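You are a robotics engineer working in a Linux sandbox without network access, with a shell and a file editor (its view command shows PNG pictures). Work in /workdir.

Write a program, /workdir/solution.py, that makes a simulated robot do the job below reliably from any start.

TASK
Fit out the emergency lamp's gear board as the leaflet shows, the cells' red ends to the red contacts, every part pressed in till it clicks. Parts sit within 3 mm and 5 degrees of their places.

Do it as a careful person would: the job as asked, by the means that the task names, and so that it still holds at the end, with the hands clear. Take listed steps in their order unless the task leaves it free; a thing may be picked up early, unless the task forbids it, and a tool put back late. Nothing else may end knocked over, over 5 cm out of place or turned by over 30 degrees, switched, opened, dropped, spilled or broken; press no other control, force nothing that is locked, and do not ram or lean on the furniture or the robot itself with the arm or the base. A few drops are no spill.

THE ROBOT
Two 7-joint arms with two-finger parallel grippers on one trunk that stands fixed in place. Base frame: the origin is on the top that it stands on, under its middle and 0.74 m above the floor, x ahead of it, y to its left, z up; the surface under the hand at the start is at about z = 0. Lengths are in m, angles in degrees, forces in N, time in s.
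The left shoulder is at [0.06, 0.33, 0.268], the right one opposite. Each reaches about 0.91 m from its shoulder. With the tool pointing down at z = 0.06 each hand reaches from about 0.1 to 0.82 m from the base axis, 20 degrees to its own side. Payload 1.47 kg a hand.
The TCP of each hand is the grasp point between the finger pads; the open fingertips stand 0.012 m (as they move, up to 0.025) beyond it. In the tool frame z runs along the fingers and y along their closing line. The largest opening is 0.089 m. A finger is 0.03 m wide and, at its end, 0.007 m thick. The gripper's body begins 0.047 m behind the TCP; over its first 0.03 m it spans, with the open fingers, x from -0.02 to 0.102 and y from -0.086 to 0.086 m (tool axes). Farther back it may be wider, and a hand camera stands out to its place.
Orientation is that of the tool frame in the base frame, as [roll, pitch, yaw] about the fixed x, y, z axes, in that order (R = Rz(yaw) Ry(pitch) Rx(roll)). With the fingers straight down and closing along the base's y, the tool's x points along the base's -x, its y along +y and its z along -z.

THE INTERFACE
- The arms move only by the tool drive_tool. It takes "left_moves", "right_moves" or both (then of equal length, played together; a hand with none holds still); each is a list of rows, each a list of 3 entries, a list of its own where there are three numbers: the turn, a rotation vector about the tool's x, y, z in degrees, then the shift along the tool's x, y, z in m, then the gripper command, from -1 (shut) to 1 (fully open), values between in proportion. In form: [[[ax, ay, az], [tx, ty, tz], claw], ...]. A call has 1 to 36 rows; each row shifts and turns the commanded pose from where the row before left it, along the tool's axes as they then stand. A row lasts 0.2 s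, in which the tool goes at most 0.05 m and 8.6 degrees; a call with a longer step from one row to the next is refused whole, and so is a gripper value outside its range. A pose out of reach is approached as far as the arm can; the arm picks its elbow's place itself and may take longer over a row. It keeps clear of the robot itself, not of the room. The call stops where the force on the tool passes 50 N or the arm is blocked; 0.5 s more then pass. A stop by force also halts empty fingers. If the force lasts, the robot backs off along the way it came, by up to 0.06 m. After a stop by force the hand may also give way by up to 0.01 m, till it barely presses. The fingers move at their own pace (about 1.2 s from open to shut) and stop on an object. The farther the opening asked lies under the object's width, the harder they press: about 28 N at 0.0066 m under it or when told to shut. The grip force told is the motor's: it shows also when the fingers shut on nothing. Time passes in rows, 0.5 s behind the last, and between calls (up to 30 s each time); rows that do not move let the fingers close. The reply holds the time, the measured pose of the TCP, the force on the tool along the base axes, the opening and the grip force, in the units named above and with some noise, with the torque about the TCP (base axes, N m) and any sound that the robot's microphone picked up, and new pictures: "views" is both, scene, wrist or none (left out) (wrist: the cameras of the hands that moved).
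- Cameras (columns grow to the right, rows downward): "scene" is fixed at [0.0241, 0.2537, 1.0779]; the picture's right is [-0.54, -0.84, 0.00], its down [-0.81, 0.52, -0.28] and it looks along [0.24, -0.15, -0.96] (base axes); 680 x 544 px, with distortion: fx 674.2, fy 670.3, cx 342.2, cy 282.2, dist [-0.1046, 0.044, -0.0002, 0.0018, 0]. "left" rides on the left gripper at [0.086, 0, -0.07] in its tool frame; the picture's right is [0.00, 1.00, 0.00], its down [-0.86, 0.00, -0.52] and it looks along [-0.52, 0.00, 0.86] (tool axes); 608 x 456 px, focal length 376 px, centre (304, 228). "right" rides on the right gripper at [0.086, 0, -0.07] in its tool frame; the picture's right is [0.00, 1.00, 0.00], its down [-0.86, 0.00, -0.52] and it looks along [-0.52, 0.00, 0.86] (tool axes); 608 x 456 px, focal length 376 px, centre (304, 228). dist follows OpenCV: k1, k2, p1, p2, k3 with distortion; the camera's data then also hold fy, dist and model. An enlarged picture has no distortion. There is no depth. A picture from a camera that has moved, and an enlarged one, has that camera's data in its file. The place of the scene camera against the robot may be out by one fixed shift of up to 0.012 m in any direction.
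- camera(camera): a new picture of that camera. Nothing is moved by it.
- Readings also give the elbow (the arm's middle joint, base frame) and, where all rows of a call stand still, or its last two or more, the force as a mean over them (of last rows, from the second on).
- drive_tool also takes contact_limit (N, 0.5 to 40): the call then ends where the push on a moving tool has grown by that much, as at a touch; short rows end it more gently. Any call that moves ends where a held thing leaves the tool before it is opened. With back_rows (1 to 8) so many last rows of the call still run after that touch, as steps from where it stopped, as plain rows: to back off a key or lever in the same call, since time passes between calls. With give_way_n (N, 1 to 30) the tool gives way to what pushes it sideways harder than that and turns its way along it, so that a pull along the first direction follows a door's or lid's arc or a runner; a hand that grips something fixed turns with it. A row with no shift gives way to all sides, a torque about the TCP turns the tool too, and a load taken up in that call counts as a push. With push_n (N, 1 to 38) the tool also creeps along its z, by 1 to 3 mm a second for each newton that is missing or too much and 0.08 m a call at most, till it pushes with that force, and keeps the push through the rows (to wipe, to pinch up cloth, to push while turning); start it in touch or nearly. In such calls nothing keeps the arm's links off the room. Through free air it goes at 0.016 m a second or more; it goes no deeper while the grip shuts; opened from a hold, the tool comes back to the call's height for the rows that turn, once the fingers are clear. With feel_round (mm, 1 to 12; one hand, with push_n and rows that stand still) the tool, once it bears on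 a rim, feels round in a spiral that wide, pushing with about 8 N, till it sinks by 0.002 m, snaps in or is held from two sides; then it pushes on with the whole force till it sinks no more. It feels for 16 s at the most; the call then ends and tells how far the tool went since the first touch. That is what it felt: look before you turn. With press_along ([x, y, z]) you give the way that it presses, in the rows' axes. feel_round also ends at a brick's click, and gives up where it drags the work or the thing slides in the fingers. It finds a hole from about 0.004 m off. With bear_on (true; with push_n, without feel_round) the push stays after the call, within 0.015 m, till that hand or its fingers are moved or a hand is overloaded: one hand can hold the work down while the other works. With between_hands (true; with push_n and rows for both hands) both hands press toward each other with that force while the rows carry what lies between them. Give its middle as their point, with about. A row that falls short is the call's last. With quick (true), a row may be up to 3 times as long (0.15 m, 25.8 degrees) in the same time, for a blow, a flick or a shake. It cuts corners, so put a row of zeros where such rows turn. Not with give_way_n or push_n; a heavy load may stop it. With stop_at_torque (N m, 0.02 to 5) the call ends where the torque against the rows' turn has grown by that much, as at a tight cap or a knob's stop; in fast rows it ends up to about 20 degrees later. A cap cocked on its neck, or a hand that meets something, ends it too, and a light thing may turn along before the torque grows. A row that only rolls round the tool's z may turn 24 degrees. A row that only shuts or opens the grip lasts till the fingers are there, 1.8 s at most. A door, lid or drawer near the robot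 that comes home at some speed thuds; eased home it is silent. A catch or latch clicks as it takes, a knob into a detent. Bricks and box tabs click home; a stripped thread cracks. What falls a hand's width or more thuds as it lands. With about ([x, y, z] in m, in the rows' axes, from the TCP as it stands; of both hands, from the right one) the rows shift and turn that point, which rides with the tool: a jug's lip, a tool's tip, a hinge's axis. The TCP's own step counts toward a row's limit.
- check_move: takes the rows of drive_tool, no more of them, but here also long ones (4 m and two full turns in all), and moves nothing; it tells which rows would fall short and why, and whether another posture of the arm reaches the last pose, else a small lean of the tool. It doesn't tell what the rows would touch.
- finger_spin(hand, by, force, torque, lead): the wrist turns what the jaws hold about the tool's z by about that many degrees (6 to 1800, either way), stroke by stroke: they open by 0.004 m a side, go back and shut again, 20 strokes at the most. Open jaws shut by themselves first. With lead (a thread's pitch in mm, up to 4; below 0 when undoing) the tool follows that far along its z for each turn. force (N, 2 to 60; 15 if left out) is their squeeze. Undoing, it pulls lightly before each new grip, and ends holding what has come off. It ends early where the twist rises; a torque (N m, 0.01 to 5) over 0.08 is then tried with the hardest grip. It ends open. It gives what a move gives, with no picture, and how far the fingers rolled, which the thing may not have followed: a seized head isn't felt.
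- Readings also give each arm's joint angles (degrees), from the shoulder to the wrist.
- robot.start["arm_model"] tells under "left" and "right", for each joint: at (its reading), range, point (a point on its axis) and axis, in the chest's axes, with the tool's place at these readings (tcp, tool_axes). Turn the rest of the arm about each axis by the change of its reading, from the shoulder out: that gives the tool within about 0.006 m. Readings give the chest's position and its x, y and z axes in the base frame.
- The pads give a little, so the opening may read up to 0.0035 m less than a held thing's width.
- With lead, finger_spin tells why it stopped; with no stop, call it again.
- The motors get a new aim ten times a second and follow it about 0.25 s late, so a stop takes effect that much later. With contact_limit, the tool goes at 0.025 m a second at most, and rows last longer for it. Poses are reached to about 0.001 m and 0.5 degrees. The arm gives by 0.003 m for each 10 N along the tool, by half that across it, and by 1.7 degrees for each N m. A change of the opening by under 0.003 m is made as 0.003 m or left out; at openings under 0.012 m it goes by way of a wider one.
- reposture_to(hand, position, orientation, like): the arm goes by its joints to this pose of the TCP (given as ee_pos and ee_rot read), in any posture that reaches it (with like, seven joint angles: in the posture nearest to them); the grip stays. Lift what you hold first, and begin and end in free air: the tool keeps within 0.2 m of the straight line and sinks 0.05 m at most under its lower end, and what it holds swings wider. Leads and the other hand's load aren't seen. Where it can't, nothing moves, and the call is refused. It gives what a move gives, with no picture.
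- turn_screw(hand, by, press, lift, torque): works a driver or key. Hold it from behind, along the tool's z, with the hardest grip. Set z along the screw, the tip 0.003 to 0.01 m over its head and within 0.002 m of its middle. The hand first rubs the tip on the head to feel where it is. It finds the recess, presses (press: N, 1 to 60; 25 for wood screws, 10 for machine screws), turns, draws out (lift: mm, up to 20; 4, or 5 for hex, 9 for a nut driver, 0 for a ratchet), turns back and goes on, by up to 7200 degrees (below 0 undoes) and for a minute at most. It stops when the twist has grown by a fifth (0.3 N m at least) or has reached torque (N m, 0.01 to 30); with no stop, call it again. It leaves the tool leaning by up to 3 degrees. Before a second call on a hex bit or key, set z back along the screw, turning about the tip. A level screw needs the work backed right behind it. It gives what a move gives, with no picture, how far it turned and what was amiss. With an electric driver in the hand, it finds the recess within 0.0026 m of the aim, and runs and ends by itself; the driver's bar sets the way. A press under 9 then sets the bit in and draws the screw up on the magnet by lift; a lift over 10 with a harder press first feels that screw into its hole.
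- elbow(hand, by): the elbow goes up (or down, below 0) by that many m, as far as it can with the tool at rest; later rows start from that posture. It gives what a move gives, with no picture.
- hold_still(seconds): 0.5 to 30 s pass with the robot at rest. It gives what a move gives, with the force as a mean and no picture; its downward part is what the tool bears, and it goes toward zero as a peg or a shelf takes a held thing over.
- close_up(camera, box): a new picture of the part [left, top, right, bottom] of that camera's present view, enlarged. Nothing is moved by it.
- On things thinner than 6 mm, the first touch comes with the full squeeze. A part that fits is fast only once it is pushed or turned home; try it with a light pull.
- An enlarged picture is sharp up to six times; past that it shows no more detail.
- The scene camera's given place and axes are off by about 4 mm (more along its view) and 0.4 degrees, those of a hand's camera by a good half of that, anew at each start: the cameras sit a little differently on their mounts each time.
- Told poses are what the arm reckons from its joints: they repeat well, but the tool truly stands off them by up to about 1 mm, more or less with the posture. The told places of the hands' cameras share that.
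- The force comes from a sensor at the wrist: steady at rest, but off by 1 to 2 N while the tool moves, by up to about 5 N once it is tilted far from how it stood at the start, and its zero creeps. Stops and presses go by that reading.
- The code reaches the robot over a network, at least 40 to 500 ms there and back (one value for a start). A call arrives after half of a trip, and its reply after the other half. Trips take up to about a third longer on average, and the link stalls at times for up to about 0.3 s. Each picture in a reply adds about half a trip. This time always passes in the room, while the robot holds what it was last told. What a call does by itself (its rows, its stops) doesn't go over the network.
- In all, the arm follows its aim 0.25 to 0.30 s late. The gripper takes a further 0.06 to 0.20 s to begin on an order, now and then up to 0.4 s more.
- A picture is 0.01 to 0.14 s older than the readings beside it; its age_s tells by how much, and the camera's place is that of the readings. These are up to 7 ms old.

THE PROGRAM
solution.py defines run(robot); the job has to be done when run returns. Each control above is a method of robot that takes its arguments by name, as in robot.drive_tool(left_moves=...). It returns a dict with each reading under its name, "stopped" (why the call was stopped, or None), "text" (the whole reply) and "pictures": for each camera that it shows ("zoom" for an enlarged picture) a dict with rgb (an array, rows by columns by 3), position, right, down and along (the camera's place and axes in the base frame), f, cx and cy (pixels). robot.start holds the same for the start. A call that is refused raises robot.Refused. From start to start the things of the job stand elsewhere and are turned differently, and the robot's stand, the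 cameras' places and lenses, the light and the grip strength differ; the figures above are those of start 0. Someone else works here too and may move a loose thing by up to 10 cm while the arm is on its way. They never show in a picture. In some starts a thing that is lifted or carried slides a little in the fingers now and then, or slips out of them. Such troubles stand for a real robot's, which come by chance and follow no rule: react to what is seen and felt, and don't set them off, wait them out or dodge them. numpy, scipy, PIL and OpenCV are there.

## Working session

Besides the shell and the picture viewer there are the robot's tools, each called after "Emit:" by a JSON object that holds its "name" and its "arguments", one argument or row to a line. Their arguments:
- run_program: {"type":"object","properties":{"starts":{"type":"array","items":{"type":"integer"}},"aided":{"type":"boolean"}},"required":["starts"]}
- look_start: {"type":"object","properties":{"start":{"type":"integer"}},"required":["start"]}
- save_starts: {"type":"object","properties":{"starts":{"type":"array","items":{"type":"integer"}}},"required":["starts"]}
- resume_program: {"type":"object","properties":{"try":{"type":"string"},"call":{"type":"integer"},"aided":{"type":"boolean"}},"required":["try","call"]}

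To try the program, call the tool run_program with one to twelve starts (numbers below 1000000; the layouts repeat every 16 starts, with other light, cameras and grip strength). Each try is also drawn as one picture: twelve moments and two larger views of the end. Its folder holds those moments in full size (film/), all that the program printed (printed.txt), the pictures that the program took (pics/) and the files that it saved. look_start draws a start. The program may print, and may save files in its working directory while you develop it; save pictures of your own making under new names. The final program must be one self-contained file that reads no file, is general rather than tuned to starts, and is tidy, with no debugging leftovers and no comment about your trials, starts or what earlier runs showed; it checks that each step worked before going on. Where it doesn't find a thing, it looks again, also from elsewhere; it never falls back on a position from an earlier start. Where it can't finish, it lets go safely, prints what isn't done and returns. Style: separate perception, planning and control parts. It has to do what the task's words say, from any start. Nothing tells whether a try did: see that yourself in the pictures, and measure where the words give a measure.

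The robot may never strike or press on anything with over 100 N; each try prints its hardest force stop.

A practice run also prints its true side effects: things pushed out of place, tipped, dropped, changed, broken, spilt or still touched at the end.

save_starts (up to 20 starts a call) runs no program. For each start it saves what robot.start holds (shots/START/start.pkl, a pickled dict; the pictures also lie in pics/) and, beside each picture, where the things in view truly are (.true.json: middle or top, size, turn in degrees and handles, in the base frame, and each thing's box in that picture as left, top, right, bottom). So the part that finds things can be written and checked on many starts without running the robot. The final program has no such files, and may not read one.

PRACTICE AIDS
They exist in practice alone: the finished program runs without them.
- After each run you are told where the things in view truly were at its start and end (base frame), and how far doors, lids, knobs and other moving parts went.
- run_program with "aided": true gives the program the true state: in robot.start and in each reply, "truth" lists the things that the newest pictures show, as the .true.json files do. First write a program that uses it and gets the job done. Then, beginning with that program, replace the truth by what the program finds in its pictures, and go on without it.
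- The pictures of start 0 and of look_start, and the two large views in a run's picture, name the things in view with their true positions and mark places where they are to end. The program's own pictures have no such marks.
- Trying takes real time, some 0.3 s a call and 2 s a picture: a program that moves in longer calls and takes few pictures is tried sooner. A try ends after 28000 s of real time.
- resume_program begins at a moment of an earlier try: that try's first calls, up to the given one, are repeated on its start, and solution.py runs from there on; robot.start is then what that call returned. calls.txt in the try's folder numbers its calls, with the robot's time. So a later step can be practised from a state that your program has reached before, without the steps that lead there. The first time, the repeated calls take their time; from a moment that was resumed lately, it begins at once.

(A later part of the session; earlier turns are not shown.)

Emit:
{"name": "run_program", "arguments": {
  "starts": [76,48,49,51,53,54,55,56,57,58,61,62],
  "aided": true
}}

```text
start 76: the program ran to its end; ended at 702 s after 478 calls; force stops 0; side effects: none; picture: runs/037_start76/film.png
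truly, at the start (base frame, m): gear board middle [0.204, -0.056, 0.022], turned 64.0 degrees; charger module middle [0.373, -0.394, 0.019], turned -83.0 degrees; plug-in relay middle [0.36, -0.28, 0.019], turned -83.0 degrees; plug-in relay middle [0.307, -0.427, 0.019], turned -85.0 degrees; mains fuse middle [0.293, -0.294, 0.016], turned -81.0 degrees; battery fuse middle [0.234, -0.373, 0.016], turned -87.0 degrees; narrow terminal block middle [0.239, -0.437, 0.015], turned -80.0 degrees; medium terminal block middle [0.299, -0.361, 0.015], turned -88.0 degrees; wide terminal block middle [0.224, -0.302, 0.015], turned -78.0 degrees; battery cell middle [0.41, -0.001, 0.009], turned -177.0 degrees; battery cell middle [0.388, -0.105, 0.009], turned -175.0 degrees; battery cell middle [0.359, 0.027, 0.009], turned -23.0 degrees; cell clamp bar middle [0.358, 0.364, 0.005], turned -9.0 degrees; test button cap middle [0.118, 0.259, 0.007], turned 3.0 degrees; leaflet middle [0.579, -0.128, 0.133], turned -92.0 degrees; component tray middle [0.299, -0.357, 0.006], turned -83.0 degrees
truly, at the end (base frame, m): gear board middle [0.204, -0.056, 0.022], turned 64.0 degrees; charger module middle [0.171, -0.027, 0.026], turned 64.0 degrees; plug-in relay middle [0.195, 0.022, 0.026], turned 64.0 degrees; plug-in relay middle [0.211, 0.054, 0.026], turned -117.0 degrees; mains fuse middle [0.204, -0.056, 0.023], turned 64.0 degrees; battery fuse middle [0.226, -0.011, 0.023], turned -116.0 degrees; narrow terminal block middle [0.286, 0.012, 0.022], turned 64.0 degrees; medium terminal block middle [0.244, -0.073, 0.022], turned -116.0 degrees; wide terminal block middle [0.265, -0.029, 0.022], turned -116.0 degrees; battery cell middle [0.144, -0.11, 0.024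], turned 64.0 degrees; battery cell middle [0.171, -0.124, 0.024], turned 64.0 degrees; battery cell middle [0.199, -0.137, 0.024], turned 64.0 degrees; cell clamp bar middle [0.171, -0.124, 0.038], turned -116.0 degrees; test button cap middle [0.247, 0.031, 0.024], turned 12.0 degrees
version v113321
calls 479 real 1340 cpu 78 home 13

start 48: the program ran to its end; ended at 706 s after 520 calls; force stops 0; side effects: none; picture: runs/037_start48/film.png
truly, at the start (base frame, m): gear board middle [0.282, 0.155, 0.022], turned -32.0 degrees; charger module middle [0.358, -0.206, 0.019], turned -83.0 degrees; plug-in relay middle [0.344, -0.092, 0.019], turned -82.0 degrees; plug-in relay middle [0.292, -0.239, 0.019], turned -84.0 degrees; mains fuse middle [0.277, -0.106, 0.016], turned -80.0 degrees; battery fuse middle [0.218, -0.186, 0.016], turned -86.0 degrees; narrow terminal block middle [0.225, -0.25, 0.015], turned -79.0 degrees; medium terminal block middle [0.283, -0.174, 0.015], turned -87.0 degrees; wide terminal block middle [0.207, -0.115, 0.015], turned -78.0 degrees; battery cell middle [0.527, 0.346, 0.009], turned 45.0 degrees; battery cell middle [0.463, 0.426, 0.009], turned -81.0 degrees; battery cell middle [0.197, 0.36, 0.011], turned -148.0 degrees; leaflet middle [0.574, 0.082, 0.133], turned -87.0 degrees; cell rack middle [0.289, 0.353, 0.005], turned -93.0 degrees; component tray middle [0.283, -0.17, 0.006], turned -83.0 degrees
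truly, at the end (base frame, m): gear board middle [0.283, 0.156, 0.022], turned -32.0 degrees; charger module middle [0.316, 0.186, 0.026], turned -32.0 degrees; plug-in relay middle [0.361, 0.157, 0.026], turned -32.0 degrees; plug-in relay middle [0.392, 0.138, 0.026], turned -32.0 degrees; mains fuse middle [0.283, 0.156, 0.023], turned -32.0 degrees; battery fuse middle [0.325, 0.129, 0.023], turned -32.0 degrees; narrow terminal block middle [0.342, 0.068, 0.022], turned -32.0 degrees; medium terminal block middle [0.261, 0.118, 0.022], turned -32.0 degrees; wide terminal block middle [0.303, 0.092, 0.022], turned -32.0 degrees; battery cell middle [0.236, 0.222, 0.024], turned -32.0 degrees; battery cell middle [0.219, 0.196, 0.024], turned -32.0 degrees; battery cell middle [0.203, 0.169, 0.024], turned -32.0 degrees; cell clamp bar middle [0.219, 0.196, 0.038], turned 148.0 degrees; test button cap middle [0.365, 0.104, 0.024], turned 132.0 degrees
version v113321
calls 521 real 1295 cpu 47 home 13
cell: it slipped out of the fingers.

start 49: the program ran to its end; ended at 773 s after 522 calls; force stops 0; side effects: none; picture: runs/037_start49/film.png
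truly, at the start (base frame, m): gear board middle [0.16, 0.103, 0.022], turned 86.0 degrees; charger module middle [0.368, -0.274, 0.019], turned -93.0 degrees; plug-in relay middle [0.374, -0.159, 0.019], turned -93.0 degrees; plug-in relay middle [0.296, -0.295, 0.019], turned -95.0 degrees; mains fuse middle [0.306, -0.161, 0.016], turned -91.0 degrees; battery fuse middle [0.234, -0.229, 0.016], turned -97.0 degrees; narrow terminal block middle [0.228, -0.293, 0.015], turned -89.0 degrees; medium terminal block middle [0.3, -0.229, 0.015], turned -98.0 degrees; wide terminal block middle [0.236, -0.157, 0.015], turned -88.0 degrees; battery cell middle [0.417, 0.407, 0.009], turned -126.0 degrees; battery cell middle [0.383, 0.263, 0.009], turned -4.0 degrees; battery cell middle [0.38, 0.047, 0.009], turned 84.0 degrees; cell clamp bar middle [0.335, 0.442, 0.005], turned -151.0 degrees; leaflet middle [0.549, 0.085, 0.133], turned -90.0 degrees; component tray middle [0.3, -0.225, 0.006], turned -93.0 degrees; cell rack middle [0.26, 0.315, 0.005], turned -90.0 degrees
truly, at the end (base frame, m): gear board middle [0.16, 0.103, 0.022], turned 86.0 degrees; charger module middle [0.118, 0.118, 0.026], turned -94.0 degrees; plug-in relay middle [0.124, 0.208, 0.026], turned 86.0 degrees; plug-in relay middle [0.122, 0.172, 0.026], turned 86.0 degrees; mains fuse middle [0.16, 0.103, 0.023], turned -94.0 degrees; battery fuse middle [0.163, 0.153, 0.023], turned -94.0 degrees; narrow terminal block middle [0.21, 0.196, 0.022], turned -96.0 degrees; medium terminal block middle [0.203, 0.102, 0.022], turned -94.0 degrees; wide terminal block middle [0.206, 0.151, 0.022], turned -94.0 degrees; battery cell middle [0.124, 0.03, 0.024], turned 86.0 degrees; battery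 cell middle [0.154, 0.028, 0.024], turned 86.0 degrees; battery cell middle [0.185, 0.026, 0.024], turned 86.0 degrees; cell clamp bar middle [0.154, 0.028, 0.038], turned 86.0 degrees; test button cap middle [0.167, 0.2, 0.024], turned -148.0 degrees
version v113321
calls 523 real 1376 cpu 60 home 13
cell: it slipped out of the fingers.

start 51: the program ran to its end; ended at 823 s after 538 calls; force stops 0; side effects: none; picture: runs/037_start51/film.png
truly, at the start (base frame, m): gear board middle [0.278, -0.071, 0.022], turned 116.0 degrees; charger module middle [0.326, -0.474, 0.019], turned -115.0 degrees; plug-in relay middle [0.374, -0.37, 0.019], turned -114.0 degrees; plug-in relay middle [0.252, -0.468, 0.019], turned -116.0 degrees; mains fuse middle [0.31, -0.347, 0.016], turned -112.0 degrees; battery fuse middle [0.218, -0.384, 0.016], turned -118.0 degrees; narrow terminal block middle [0.189, -0.441, 0.015], turned -111.0 degrees; medium terminal block middle [0.279, -0.408, 0.015], turned -119.0 degrees; wide terminal block middle [0.246, -0.318, 0.015], turned -110.0 degrees; battery cell middle [0.259, 0.169, 0.013], turned -24.0 degrees; battery cell middle [0.423, 0.13, 0.009], turned 178.0 degrees; cell clamp bar middle [0.333, 0.254, 0.005], turned -86.0 degrees; leaflet middle [0.587, -0.078, 0.133], turned -87.0 degrees; cell rack middle [0.302, 0.172, 0.005], turned -92.0 degrees; reflector cup middle [0.337, -0.89, 0.021], turned -90.0 degrees
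truly, at the end (base frame, m): gear board middle [0.278, -0.071, 0.022], turned 116.0 degrees; charger module middle [0.234, -0.079, 0.026], turned -64.0 degrees; plug-in relay middle [0.21, -0.031, 0.026], turned -64.0 degrees; plug-in relay middle [0.194, 0.002, 0.026], turned -64.0 degrees; mains fuse middle [0.278, -0.071, 0.023], turned -64.0 degrees; battery fuse middle [0.256, -0.026, 0.023], turned 116.0 degrees; narrow terminal block middle [0.274, 0.035, 0.022], turned -64.0 degrees; medium terminal block middle [0.315, -0.051, 0.022], turned -64.0 degrees; wide terminal block middle [0.294, -0.007, 0.022], turned -64.0 degrees; battery cell middle [0.338, -0.125, 0.024], turned 116.0 degrees; battery cell middle [0.311, -0.139, 0.025], turned 116.0 degrees; battery cell middle [0.283, -0.152, 0.024], turned 116.0 degrees; cell clamp bar middle [0.311, -0.139, 0.038], turned -64.0 degrees; test button cap middle [0.235, 0.016, 0.024], turned 141.0 degrees
version v113321
calls 539 real 1439 cpu 65 home 13
cell: no free way for the left arm.

start 53: the program ran to its end; ended at 882 s after 509 calls; force stops 0; side effects: none; picture: runs/037_start53/film.png
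truly, at the start (base frame, m): gear board middle [0.258, -0.061, 0.022], turned 82.0 degrees; charger module middle [0.334, -0.387, 0.019], turned -78.0 degrees; plug-in relay middle [0.31, -0.274, 0.019], turned -77.0 degrees; plug-in relay middle [0.27, -0.426, 0.019], turned -80.0 degrees; mains fuse middle [0.245, -0.294, 0.016], turned -76.0 degrees; battery fuse middle [0.193, -0.378, 0.016], turned -81.0 degrees; narrow terminal block middle [0.204, -0.441, 0.015], turned -74.0 degrees; medium terminal block middle [0.257, -0.361, 0.015], turned -83.0 degrees; wide terminal block middle [0.176, -0.308, 0.015], turned -73.0 degrees; battery cell middle [0.42, 0.024, 0.009], turned 80.0 degrees; battery cell middle [0.477, 0.306, 0.009], turned 162.0 degrees; battery cell middle [0.21, 0.137, 0.011], turned -4.0 degrees; cell clamp bar middle [0.209, 0.275, 0.005], turned -59.0 degrees; test button cap middle [0.443, 0.088, 0.007], turned 176.0 degrees; leaflet middle [0.586, 0.016, 0.133], turned -85.0 degrees; reflector cup middle [0.337, -0.89, 0.021], turned -90.0 degrees
truly, at the end (base frame, m): gear board middle [0.258, -0.061, 0.022], turned 82.0 degrees; charger module middle [0.217, -0.043, 0.026], turned -98.0 degrees; plug-in relay middle [0.224, 0.01, 0.026], turned -97.0 degrees; plug-in relay middle [0.229, 0.046, 0.026], turned 82.0 degrees; mains fuse middle [0.258, -0.061, 0.023], turned -98.0 degrees; battery fuse middle [0.265, -0.011, 0.023], turned 82.0 degrees; narrow terminal block middle [0.314, 0.029, 0.022], turned 82.0 degrees; medium terminal block middle [0.301, -0.065, 0.022], turned -98.0 degrees; wide terminal block middle [0.307, -0.016, 0.022], turned -98.0 degrees; battery cell middle [0.278, -0.14, 0.025], turned 82.0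 degrees; battery cell middle [0.247, -0.135, 0.024], turned 82.0 degrees; battery cell middle [0.216, -0.131, 0.025], turned 82.0 degrees; cell clamp bar middle [0.247, -0.135, 0.038], turned -98.0 degrees; test button cap middle [0.271, 0.035, 0.024], turned 168.0 degrees
version v113321
calls 510 real 1497 cpu 47 home 13
cell: it slipped out of the fingers.

start 54: the program ran to its end; ended at 632 s after 476 calls; force stops 0; side effects: none; picture: runs/037_start54/film.png
truly, at the start (base frame, m): gear board middle [0.327, 0.125, 0.022], turned -100.0 degrees; charger module middle [0.387, -0.206, 0.019], turned -63.0 degrees; plug-in relay middle [0.335, -0.104, 0.019], turned -62.0 degrees; plug-in relay middle [0.336, -0.26, 0.019], turned -65.0 degrees; mains fuse middle [0.277, -0.14, 0.016], turned -61.0 degrees; battery fuse middle [0.249, -0.235, 0.016], turned -66.0 degrees; narrow terminal block middle [0.277, -0.293, 0.015], turned -59.0 degrees; medium terminal block middle [0.306, -0.202, 0.015], turned -68.0 degrees; wide terminal block middle [0.215, -0.172, 0.015], turned -58.0 degrees; battery cell middle [0.115, 0.175, 0.009], turned -150.0 degrees; battery cell middle [0.271, 0.387, 0.013], turned -99.0 degrees; battery cell middle [0.393, 0.518, 0.009], turned 129.0 degrees; cell clamp bar middle [0.416, 0.337, 0.005], turned -171.0 degrees; test button cap middle [0.417, 0.593, 0.007], turned 134.0 degrees; leaflet middle [0.582, 0.109, 0.133], turned -90.0 degrees; component tray middle [0.305, -0.198, 0.006], turned -63.0 degrees
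truly, at the end (base frame, m): gear board middle [0.326, 0.125, 0.022], turned -101.0 degrees; charger module middle [0.366, 0.106, 0.026], turned -101.0 degrees; plug-in relay middle [0.35, 0.017, 0.026], turned -101.0 degrees; plug-in relay middle [0.356, 0.053, 0.026], turned -101.0 degrees; mains fuse middle [0.326, 0.125, 0.023], turned -101.0 degrees; battery fuse middle [0.317, 0.076, 0.023], turned -100.0 degrees; narrow terminal block middle [0.266, 0.038, 0.022], turned 79.0 degrees; medium terminal block middle [0.284, 0.131, 0.022], turned -101.0 degrees; wide terminal block middle [0.275, 0.083, 0.022], turned -100.0 degrees; battery cell middle [0.371, 0.193, 0.025], turned -101.0 degrees; battery cell middle [0.31, 0.205, 0.024], turned -100.0 degrees; battery cell middle [0.34, 0.199, 0.025], turned -100.0 degrees; cell clamp bar middle [0.34, 0.199, 0.038], turned 79.0 degrees; test button cap middle [0.309, 0.03, 0.025], turned 51.0 degrees
version v113321
calls 477 real 1154 cpu 39 home 13

start 55: the program ran to its end; ended at 766 s after 505 calls; force stops 0; side effects: none; picture: runs/037_start55/film.png
truly, at the start (base frame, m): gear board middle [0.337, -0.028, 0.022], turned -10.0 degrees; charger module middle [0.357, -0.405, 0.019], turned -106.0 degrees; plug-in relay middle [0.389, -0.294, 0.019], turned -105.0 degrees; plug-in relay middle [0.283, -0.409, 0.019], turned -108.0 degrees; mains fuse middle [0.322, -0.281, 0.016], turned -104.0 degrees; battery fuse middle [0.237, -0.331, 0.016], turned -109.0 degrees; narrow terminal block middle [0.217, -0.392, 0.015], turned -102.0 degrees; medium terminal block middle [0.301, -0.346, 0.015], turned -111.0 degrees; wide terminal block middle [0.255, -0.262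, 0.015], turned -101.0 degrees; battery cell middle [0.097, 0.13, 0.009], turned -141.0 degrees; battery cell middle [0.319, 0.329, 0.009], turned 3.0 degrees; battery cell middle [0.16, 0.224, 0.009], turned 45.0 degrees; cell clamp bar middle [0.342, 0.432, 0.005], turned 119.0 degrees; test button cap middle [0.171, 0.021, 0.007], turned 148.0 degrees; cell rack middle [0.31, 0.165, 0.005], turned -90.0 degrees; leaflet middle [0.599, -0.081, 0.133], turned -88.0 degrees
truly, at the end (base frame, m): gear board middle [0.337, -0.027, 0.022], turned -10.0 degrees; charger module middle [0.356, 0.013, 0.026], turned -10.0 degrees; plug-in relay middle [0.409, 0.004, 0.026], turned -10.0 degrees; plug-in relay middle [0.444, -0.002, 0.026], turned -10.0 degrees; mains fuse middle [0.337, -0.027, 0.023], turned -10.0 degrees; battery fuse middle [0.386, -0.036, 0.023], turned -10.0 degrees; narrow terminal block middle [0.425, -0.086, 0.022], turned -10.0 degrees; medium terminal block middle [0.331, -0.07, 0.022], turned -10.0 degrees; wide terminal block middle [0.38, -0.078, 0.022], turned -10.0 degrees; battery cell middle [0.268, 0.016, 0.024], turned -10.0 degrees; battery cell middle [0.263, -0.015, 0.024], turned -10.0 degrees; battery cell middle [0.257, -0.045, 0.024], turned -10.0 degrees; cell clamp bar middle [0.263, -0.015, 0.038], turned -10.0 degrees; test button cap middle [0.432, -0.044, 0.024], turned 124.0 degrees
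version v113321
calls 506 real 1367 cpu 53 home 13

start 56: the program ran to its end; ended at 679 s after 502 calls; force stops 0; side effects: none; picture: runs/037_start56/film.png
truly, at the start (base frame, m): gear board middle [0.277, 0.041, 0.022], turned -106.0 degrees; charger module middle [0.367, -0.281, 0.019], turned -83.0 degrees; plug-in relay middle [0.353, -0.167, 0.019], turned -82.0 degrees; plug-in relay middle [0.301, -0.315, 0.019], turned -84.0 degrees; mains fuse middle [0.286, -0.181, 0.016], turned -80.0 degrees; battery fuse middle [0.228, -0.262, 0.016], turned -86.0 degrees; narrow terminal block middle [0.234, -0.325, 0.015], turned -79.0 degrees; medium terminal block middle [0.293, -0.249, 0.015], turned -87.0 degrees; wide terminal block middle [0.216, -0.19, 0.015], turned -78.0 degrees; battery cell middle [0.189, 0.295, 0.009], turned -132.0 degrees; battery cell middle [0.239, 0.508, 0.009], turned -26.0 degrees; battery cell middle [0.09, 0.112, 0.009], turned -99.0 degrees; cell clamp bar middle [0.474, 0.388, 0.005], turned -90.0 degrees; test button cap middle [0.422, 0.144, 0.007], turned 15.0 degrees; leaflet middle [0.556, 0.023, 0.133], turned -88.0 degrees; cell rack middle [0.327, 0.255, 0.005], turned -91.0 degrees
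truly, at the end (base frame, m): gear board middle [0.277, 0.041, 0.022], turned -106.0 degrees; charger module middle [0.315, 0.018, 0.026], turned -106.0 degrees; plug-in relay middle [0.3, -0.034, 0.026], turned -106.0 degrees; plug-in relay middle [0.29, -0.069, 0.026], turned -106.0 degrees; mains fuse middle [0.277, 0.041, 0.023], turned -106.0 degrees; battery fuse middle [0.263, -0.007, 0.023], turned -106.0 degrees; narrow terminal block middle [0.209, -0.04, 0.022], turned -106.0 degrees; medium terminal block middle [0.235, 0.051, 0.022], turned -106.0 degrees; wide terminal block middle [0.221, 0.004, 0.022], turned -106.0 degrees; battery cell middle [0.268, 0.122, 0.024], turned -106.0 degrees; battery cell middle [0.297, 0.113, 0.025], turned -106.0 degrees; battery cell middle [0.327, 0.105, 0.025], turned -106.0 degrees; cell clamp bar middle [0.297, 0.113, 0.038], turned -106.0 degrees; test button cap middle [0.25, -0.052, 0.024], turned 14.0 degrees
version v113321
calls 503 real 1267 cpu 45 home 13

start 57: the program ran to its end; ended at 750 s after 514 calls; force stops 0; side effects: none; picture: runs/037_start57/film.png
truly, at the start (base frame, m): gear board middle [0.209, 0.081, 0.022], turned -172.0 degrees; charger module middle [0.334, -0.342, 0.019], turned -124.0 degrees; plug-in relay middle [0.397, -0.246, 0.019], turned -123.0 degrees; plug-in relay middle [0.262, -0.324, 0.019], turned -125.0 degrees; mains fuse middle [0.337, -0.214, 0.016], turned -121.0 degrees; battery fuse middle [0.241, -0.236, 0.016], turned -127.0 degrees; narrow terminal block middle [0.204, -0.288, 0.015], turned -120.0 degrees; medium terminal block middle [0.298, -0.269, 0.015], turned -128.0 degrees; wide terminal block middle [0.279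, -0.175, 0.015], turned -119.0 degrees; battery cell middle [0.433, 0.004, 0.009], turned -145.0 degrees; battery cell middle [0.482, 0.238, 0.009], turned -66.0 degrees; battery cell middle [0.181, 0.405, 0.009], turned 19.0 degrees; cell clamp bar middle [0.418, 0.12, 0.005], turned -51.0 degrees; test button cap middle [0.276, 0.416, 0.007], turned -75.0 degrees; leaflet middle [0.598, -0.072, 0.133], turned -88.0 degrees; component tray middle [0.3, -0.266, 0.006], turned -124.0 degrees
truly, at the end (base frame, m): gear board middle [0.209, 0.081, 0.022], turned -172.0 degrees; charger module middle [0.203, 0.036, 0.026], turned 8.0 degrees; plug-in relay middle [0.15, 0.029, 0.026], turned -172.0 degrees; plug-in relay middle [0.114, 0.024, 0.026], turned -172.0 degrees; mains fuse middle [0.209, 0.081, 0.023], turned 8.0 degrees; battery fuse middle [0.16, 0.074, 0.023], turned -172.0 degrees; narrow terminal block middle [0.107, 0.11, 0.022], turned 8.0 degrees; medium terminal block middle [0.201, 0.123, 0.022], turned 8.0 degrees; wide terminal block middle [0.153, 0.116, 0.022], turned 8.0 degrees; battery cell middle [0.279, 0.122, 0.024], turned -172.0 degrees; battery cell middle [0.288, 0.06, 0.025], turned -172.0 degrees; battery cell middle [0.284, 0.091, 0.025], turned -172.0 degrees; cell clamp bar middle [0.284, 0.091, 0.038], turned 8.0 degrees; test button cap middle [0.113, 0.067, 0.024], turned 178.0 degrees
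version v113321
calls 515 real 1344 cpu 52 home 13
cell: it is not between the fingers.

start 58: the program ran to its end; ended at 883 s after 495 calls; force stops 0; side effects: none; picture: runs/037_start58/film.png
truly, at the start (base frame, m): gear board middle [0.203, -0.007, 0.022], turned 96.0 degrees; charger module middle [0.314, -0.369, 0.019], turned -98.0 degrees; plug-in relay middle [0.33, -0.255, 0.019], turned -97.0 degrees; plug-in relay middle [0.241, -0.384, 0.019], turned -100.0 degrees; mains fuse middle [0.262, -0.251, 0.016], turned -96.0 degrees; battery fuse middle [0.184, -0.313, 0.016], turned -101.0 degrees; narrow terminal block middle [0.173, -0.376, 0.015], turned -94.0 degrees; medium terminal block middle [0.25, -0.318, 0.015], turned -103.0 degrees; wide terminal block middle [0.193, -0.241, 0.015], turned -93.0 degrees; battery cell middle [0.388, -0.076, 0.009], turned 91.0 degrees; battery cell middle [0.473, 0.131, 0.009], turned 113.0 degrees; battery cell middle [0.325, 0.078, 0.009], turned 127.0 degrees; cell clamp bar middle [0.339, 0.367, 0.005], turned 38.0 degrees; test button cap middle [0.236, 0.289, 0.007], turned -91.0 degrees; leaflet middle [0.592, -0.129, 0.133], turned -90.0 degrees; cell rack middle [0.31, 0.215, 0.005], turned -90.0 degrees
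truly, at the end (base frame, m): gear board middle [0.203, -0.007, 0.022], turned 96.0 degrees; charger module middle [0.159, 0.001, 0.026], turned -84.0 degrees; plug-in relay middle [0.153, 0.055, 0.026], turned -84.0 degrees; plug-in relay middle [0.15, 0.091, 0.026], turned -84.0 degrees; mains fuse middle [0.203, -0.007, 0.023], turned -84.0 degrees; battery fuse middle [0.198, 0.043, 0.023], turned -85.0 degrees; narrow terminal block middle [0.236, 0.094, 0.022], turned -84.0 degrees; medium terminal block middle [0.245, 0.0, 0.022], turned -84.0 degrees; wide terminal block middle [0.24, 0.049, 0.022], turned -84.0 degrees; battery cell middle [0.179, -0.084, 0.024], turned 96.0 degrees; battery cell middle [0.21, -0.081, 0.024], turned 96.0 degrees; battery cell middle [0.241, -0.078, 0.025], turned 96.0 degrees; cell clamp bar middle [0.21, -0.081, 0.038], turned -84.0 degrees; test button cap middle [0.193, 0.09, 0.024], turned -86.0 degrees
version v113321
calls 496 real 1457 cpu 57 home 13
narrow terminal block: the left arm fell short. | narrow terminal block: the left arm fell short.

start 61: the program ran to its end; ended at 727 s after 512 calls; force stops 0; side effects: none; picture: runs/037_start61/film.png
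truly, at the start (base frame, m): gear board middle [0.298, 0.04, 0.022], turned 103.0 degrees; charger module middle [0.329, -0.28, 0.019], turned -91.0 degrees; plug-in relay middle [0.331, -0.165, 0.019], turned -90.0 degrees; plug-in relay middle [0.259, -0.304, 0.019], turned -93.0 degrees; mains fuse middle [0.263, -0.17, 0.016], turned -88.0 degrees; battery fuse middle [0.194, -0.241, 0.016], turned -94.0 degrees; narrow terminal block middle [0.191, -0.305, 0.015], turned -87.0 degrees; medium terminal block middle [0.26, -0.238, 0.015], turned -95.0 degrees; wide terminal block middle [0.193, -0.169, 0.015], turned -86.0 degrees; battery cell middle [0.369, 0.343, 0.012], turned 79.0 degrees; battery cell middle [0.1, 0.214, 0.009], turned 83.0 degrees; battery cell middle [0.46, 0.097, 0.009], turned 90.0 degrees; cell clamp bar middle [0.364, 0.416, 0.005], turned 90.0 degrees; test button cap middle [0.303, 0.361, 0.007], turned 107.0 degrees; leaflet middle [0.603, 0.096, 0.133], turned -88.0 degrees; component tray middle [0.26, -0.234, 0.006], turned -91.0 degrees
truly, at the end (base frame, m): gear board middle [0.298, 0.042, 0.022], turned 103.0 degrees; charger module middle [0.253, 0.044, 0.026], turned -77.0 degrees; plug-in relay middle [0.241, 0.097, 0.026], turned -77.0 degrees; plug-in relay middle [0.233, 0.132, 0.026], turned -77.0 degrees; mains fuse middle [0.298, 0.042, 0.023], turned -77.0 degrees; battery fuse middle [0.287, 0.091, 0.023], turned -77.0 degrees; narrow terminal block middle [0.318, 0.146, 0.022], turned -78.0 degrees; medium terminal block middle [0.339, 0.053, 0.022], turned -77.0 degrees; wide terminal block middle [0.328, 0.101, 0.022], turned -77.0 degrees; battery cell middle [0.284, -0.038, 0.024], turned 103.0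 degrees; battery cell middle [0.345, -0.024, 0.024], turned 103.0 degrees; battery cell middle [0.314, -0.031, 0.024], turned 103.0 degrees; cell clamp bar middle [0.314, -0.031, 0.038], turned 103.0 degrees; test button cap middle [0.276, 0.136, 0.024], turned 45.0 degrees
version v113321
calls 513 real 1389 cpu 67 home 13
cell: it is not between the fingers.

start 62: the program ran to its end; ended at 622 s after 463 calls; force stops 0; side effects: none; picture: runs/037_start62/film.png
truly, at the start (base frame, m): gear board middle [0.38, 0.031, 0.022], turned -96.0 degrees; charger module middle [0.394, -0.312, 0.019], turned -92.0 degrees; plug-in relay middle [0.399, -0.197, 0.019], turned -91.0 degrees; plug-in relay middle [0.323, -0.334, 0.019], turned -94.0 degrees; mains fuse middle [0.33, -0.2, 0.016], turned -90.0 degrees; battery fuse middle [0.26, -0.27, 0.016], turned -95.0 degrees; narrow terminal block middle [0.255, -0.333, 0.015], turned -88.0 degrees; medium terminal block middle [0.326, -0.268, 0.015], turned -97.0 degrees; wide terminal block middle [0.261, -0.198, 0.015], turned -87.0 degrees; battery cell middle [0.47, 0.228, 0.009], turned -12.0 degrees; battery cell middle [0.076, 0.187, 0.009], turned -67.0 degrees; battery cell middle [0.176, 0.024, 0.009], turned -2.0 degrees; cell clamp bar middle [0.471, 0.34, 0.005], turned -93.0 degrees; test button cap middle [0.306, 0.433, 0.007], turned 9.0 degrees; component tray middle [0.326, -0.264, 0.006], turned -92.0 degrees; leaflet middle [0.608, -0.036, 0.133], turned -90.0 degrees
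truly, at the end (base frame, m): gear board middle [0.379, 0.031, 0.022], turned -96.0 degrees; charger module middle [0.421, 0.015, 0.026], turned -96.0 degrees; plug-in relay middle [0.415, -0.039, 0.026], turned -96.0 degrees; plug-in relay middle [0.411, -0.075, 0.026], turned -96.0 degrees; mains fuse middle [0.379, 0.031, 0.023], turned -97.0 degrees; battery fuse middle [0.374, -0.018, 0.023], turned -96.0 degrees; narrow terminal block middle [0.326, -0.06, 0.022], turned -96.0 degrees; medium terminal block middle [0.337, 0.034, 0.022], turned -96.0 degrees; wide terminal block middle [0.331, -0.015, 0.022], turned -96.0 degrees; battery cell middle [0.419, 0.102, 0.025], turned -96.0 degrees; battery cell middle [0.388, 0.106, 0.024], turned -96.0 degrees; battery cell middle [0.357, 0.109, 0.024], turned -96.0 degrees; cell clamp bar middle [0.388, 0.106, 0.038], turned -96.0 degrees; test button cap middle [0.369, -0.065, 0.024], turned -72.0 degrees
version v113321
calls 464 real 1192 cpu 37 home 13
```

```bash
cd /workdir; grep -n -B8 -A8 "no free way" runs/037_start51/notes.txt | cut -c1-200; echo ------; grep -n -B10 -A14 "fell short" runs/037_start58/notes.txt | cut -c1-330 | head -70
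```

```text
27-   93 search left [('cell', 0.7)]
28-   93 plan left [130. 228.   7.] [ 69. -34.  49. 169.  -1.  72. 142.] 11.1
29-   104 calibration 0.6 [-0.3  0.2  0.2 -0.6  0.5  0.2 -0.1 -0.   0.   0.  -0.5  0. ]
30-   104 mount [-0.8  0.5  0.5 -0.2  0.2  0.1]
31-   110 plan right [132. 229.   9.] [ 26.  30.  52. 127.   4.  16. 119.] 7.3
32-   110 no way
33-   110 no way
34-   110 no way
35:Setback with the cell: no free way for the left arm.
36-   110 at 
37-   110 plan right [132. 229.   9.] [ 26.  30.  52. 127.   4.  16. 119.] 7.3
38-   118 pick right [132.  229.2   8.5] -143 1 0.97 lean -15 cost 6.4 False
39-   122 refit 0.95 [-0.4  0.2  0.1  0.1  0.2 -0.3]
40-   133 plan left [401.  25.   9.] [  43.    9.   -1.  130.    1.   41. -110.] 1.3
41-   139 pick left [399.4  25.3   9.3] 30 0 0.91 lean 0 cost -0.5 True
42-   143 refit 0.98 [ 0.4 -0.1 -0.4  0.   0.4 -0. ]
43-   148 refit 0.99 [-0.1  0.1  0.  -0.  -0.   0.2]
------
145-   426 refit 0.99 [-0.  -0.  -0.  -0.   0.2 -0.1]
146-   426 board 0.91 [-0.2  0.3 -0.3  0.1  0.2 -0. ]
147-   428 touch [ 0.4 -0.3 -1.7  0.1  0.   0. ] [0.4 0.  0. ]
148-   434 top 1.1
149-   438 press 1.4 [-1.4  3.3 17.4] 1
150-   441 check 0.97 [-0.  -0.  -0.1  0.2 -0.   0.6] -0.2 True
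151-12. The wide terminal block is home.
152-   441 plan left [ 172. -376.   15.] [78. 68.  7. 34. -7. 79. 78.] 6.7
153-   446 pick left [ 172.3 -376.    15.2] 85 0 0.93 lean 0 cost 5.0 True
154-   448 short 
155:Setback with the narrow terminal block: the left arm fell short.
156-   448 at 
157-   448 plan left [ 172. -376.   15.] [ 75.  73.  24.  25. -23.  84.  80.] 6.3
158-   451 pick left [ 172.2 -376.1   15. ] 86 0 0.95 lean 0 cost 6.4 True
159-   453 short 
160:Setback with the narrow terminal block: the left arm fell short.
161-   453 at 
162-   453 plan right [ 172. -376.   15.] [-21. -30.   8. 167.  -1.  72. -10.] 7.2
163-   462 pick right [ 173.1 -376.4   14. ] -94 1 0.87 lean -30 cost 5.4 True
164-   466 refit 1.0 [ 0.1 -0.1  0.4  0.4 -0.2 -0.1]
165-   472 refit 0.94 [-0.1  0.2  0.1 -0.   0.  -0. ]
166-   475 refit 1.0 [-0.   0.2  0.1  0.2  0.  -0. ]
167-   475 board 0.88 [ 0.   0.1 -0.1 -0.   0.1 -0.1]
168-   477 touch [-0.5 -0.4 -1.5  0.1 -0.1  0. ] [-1.2 -1.3  0.7]
169-   485 top 2.2
170-   490 press 1.6 [-0.4 -2.4 19.3] 1
171-   493 check 0.98 [ 0.1 -0.  -0.1 -0.1  0.1  0.1] 0.8 True
172-13. The narrow terminal block is home.
```

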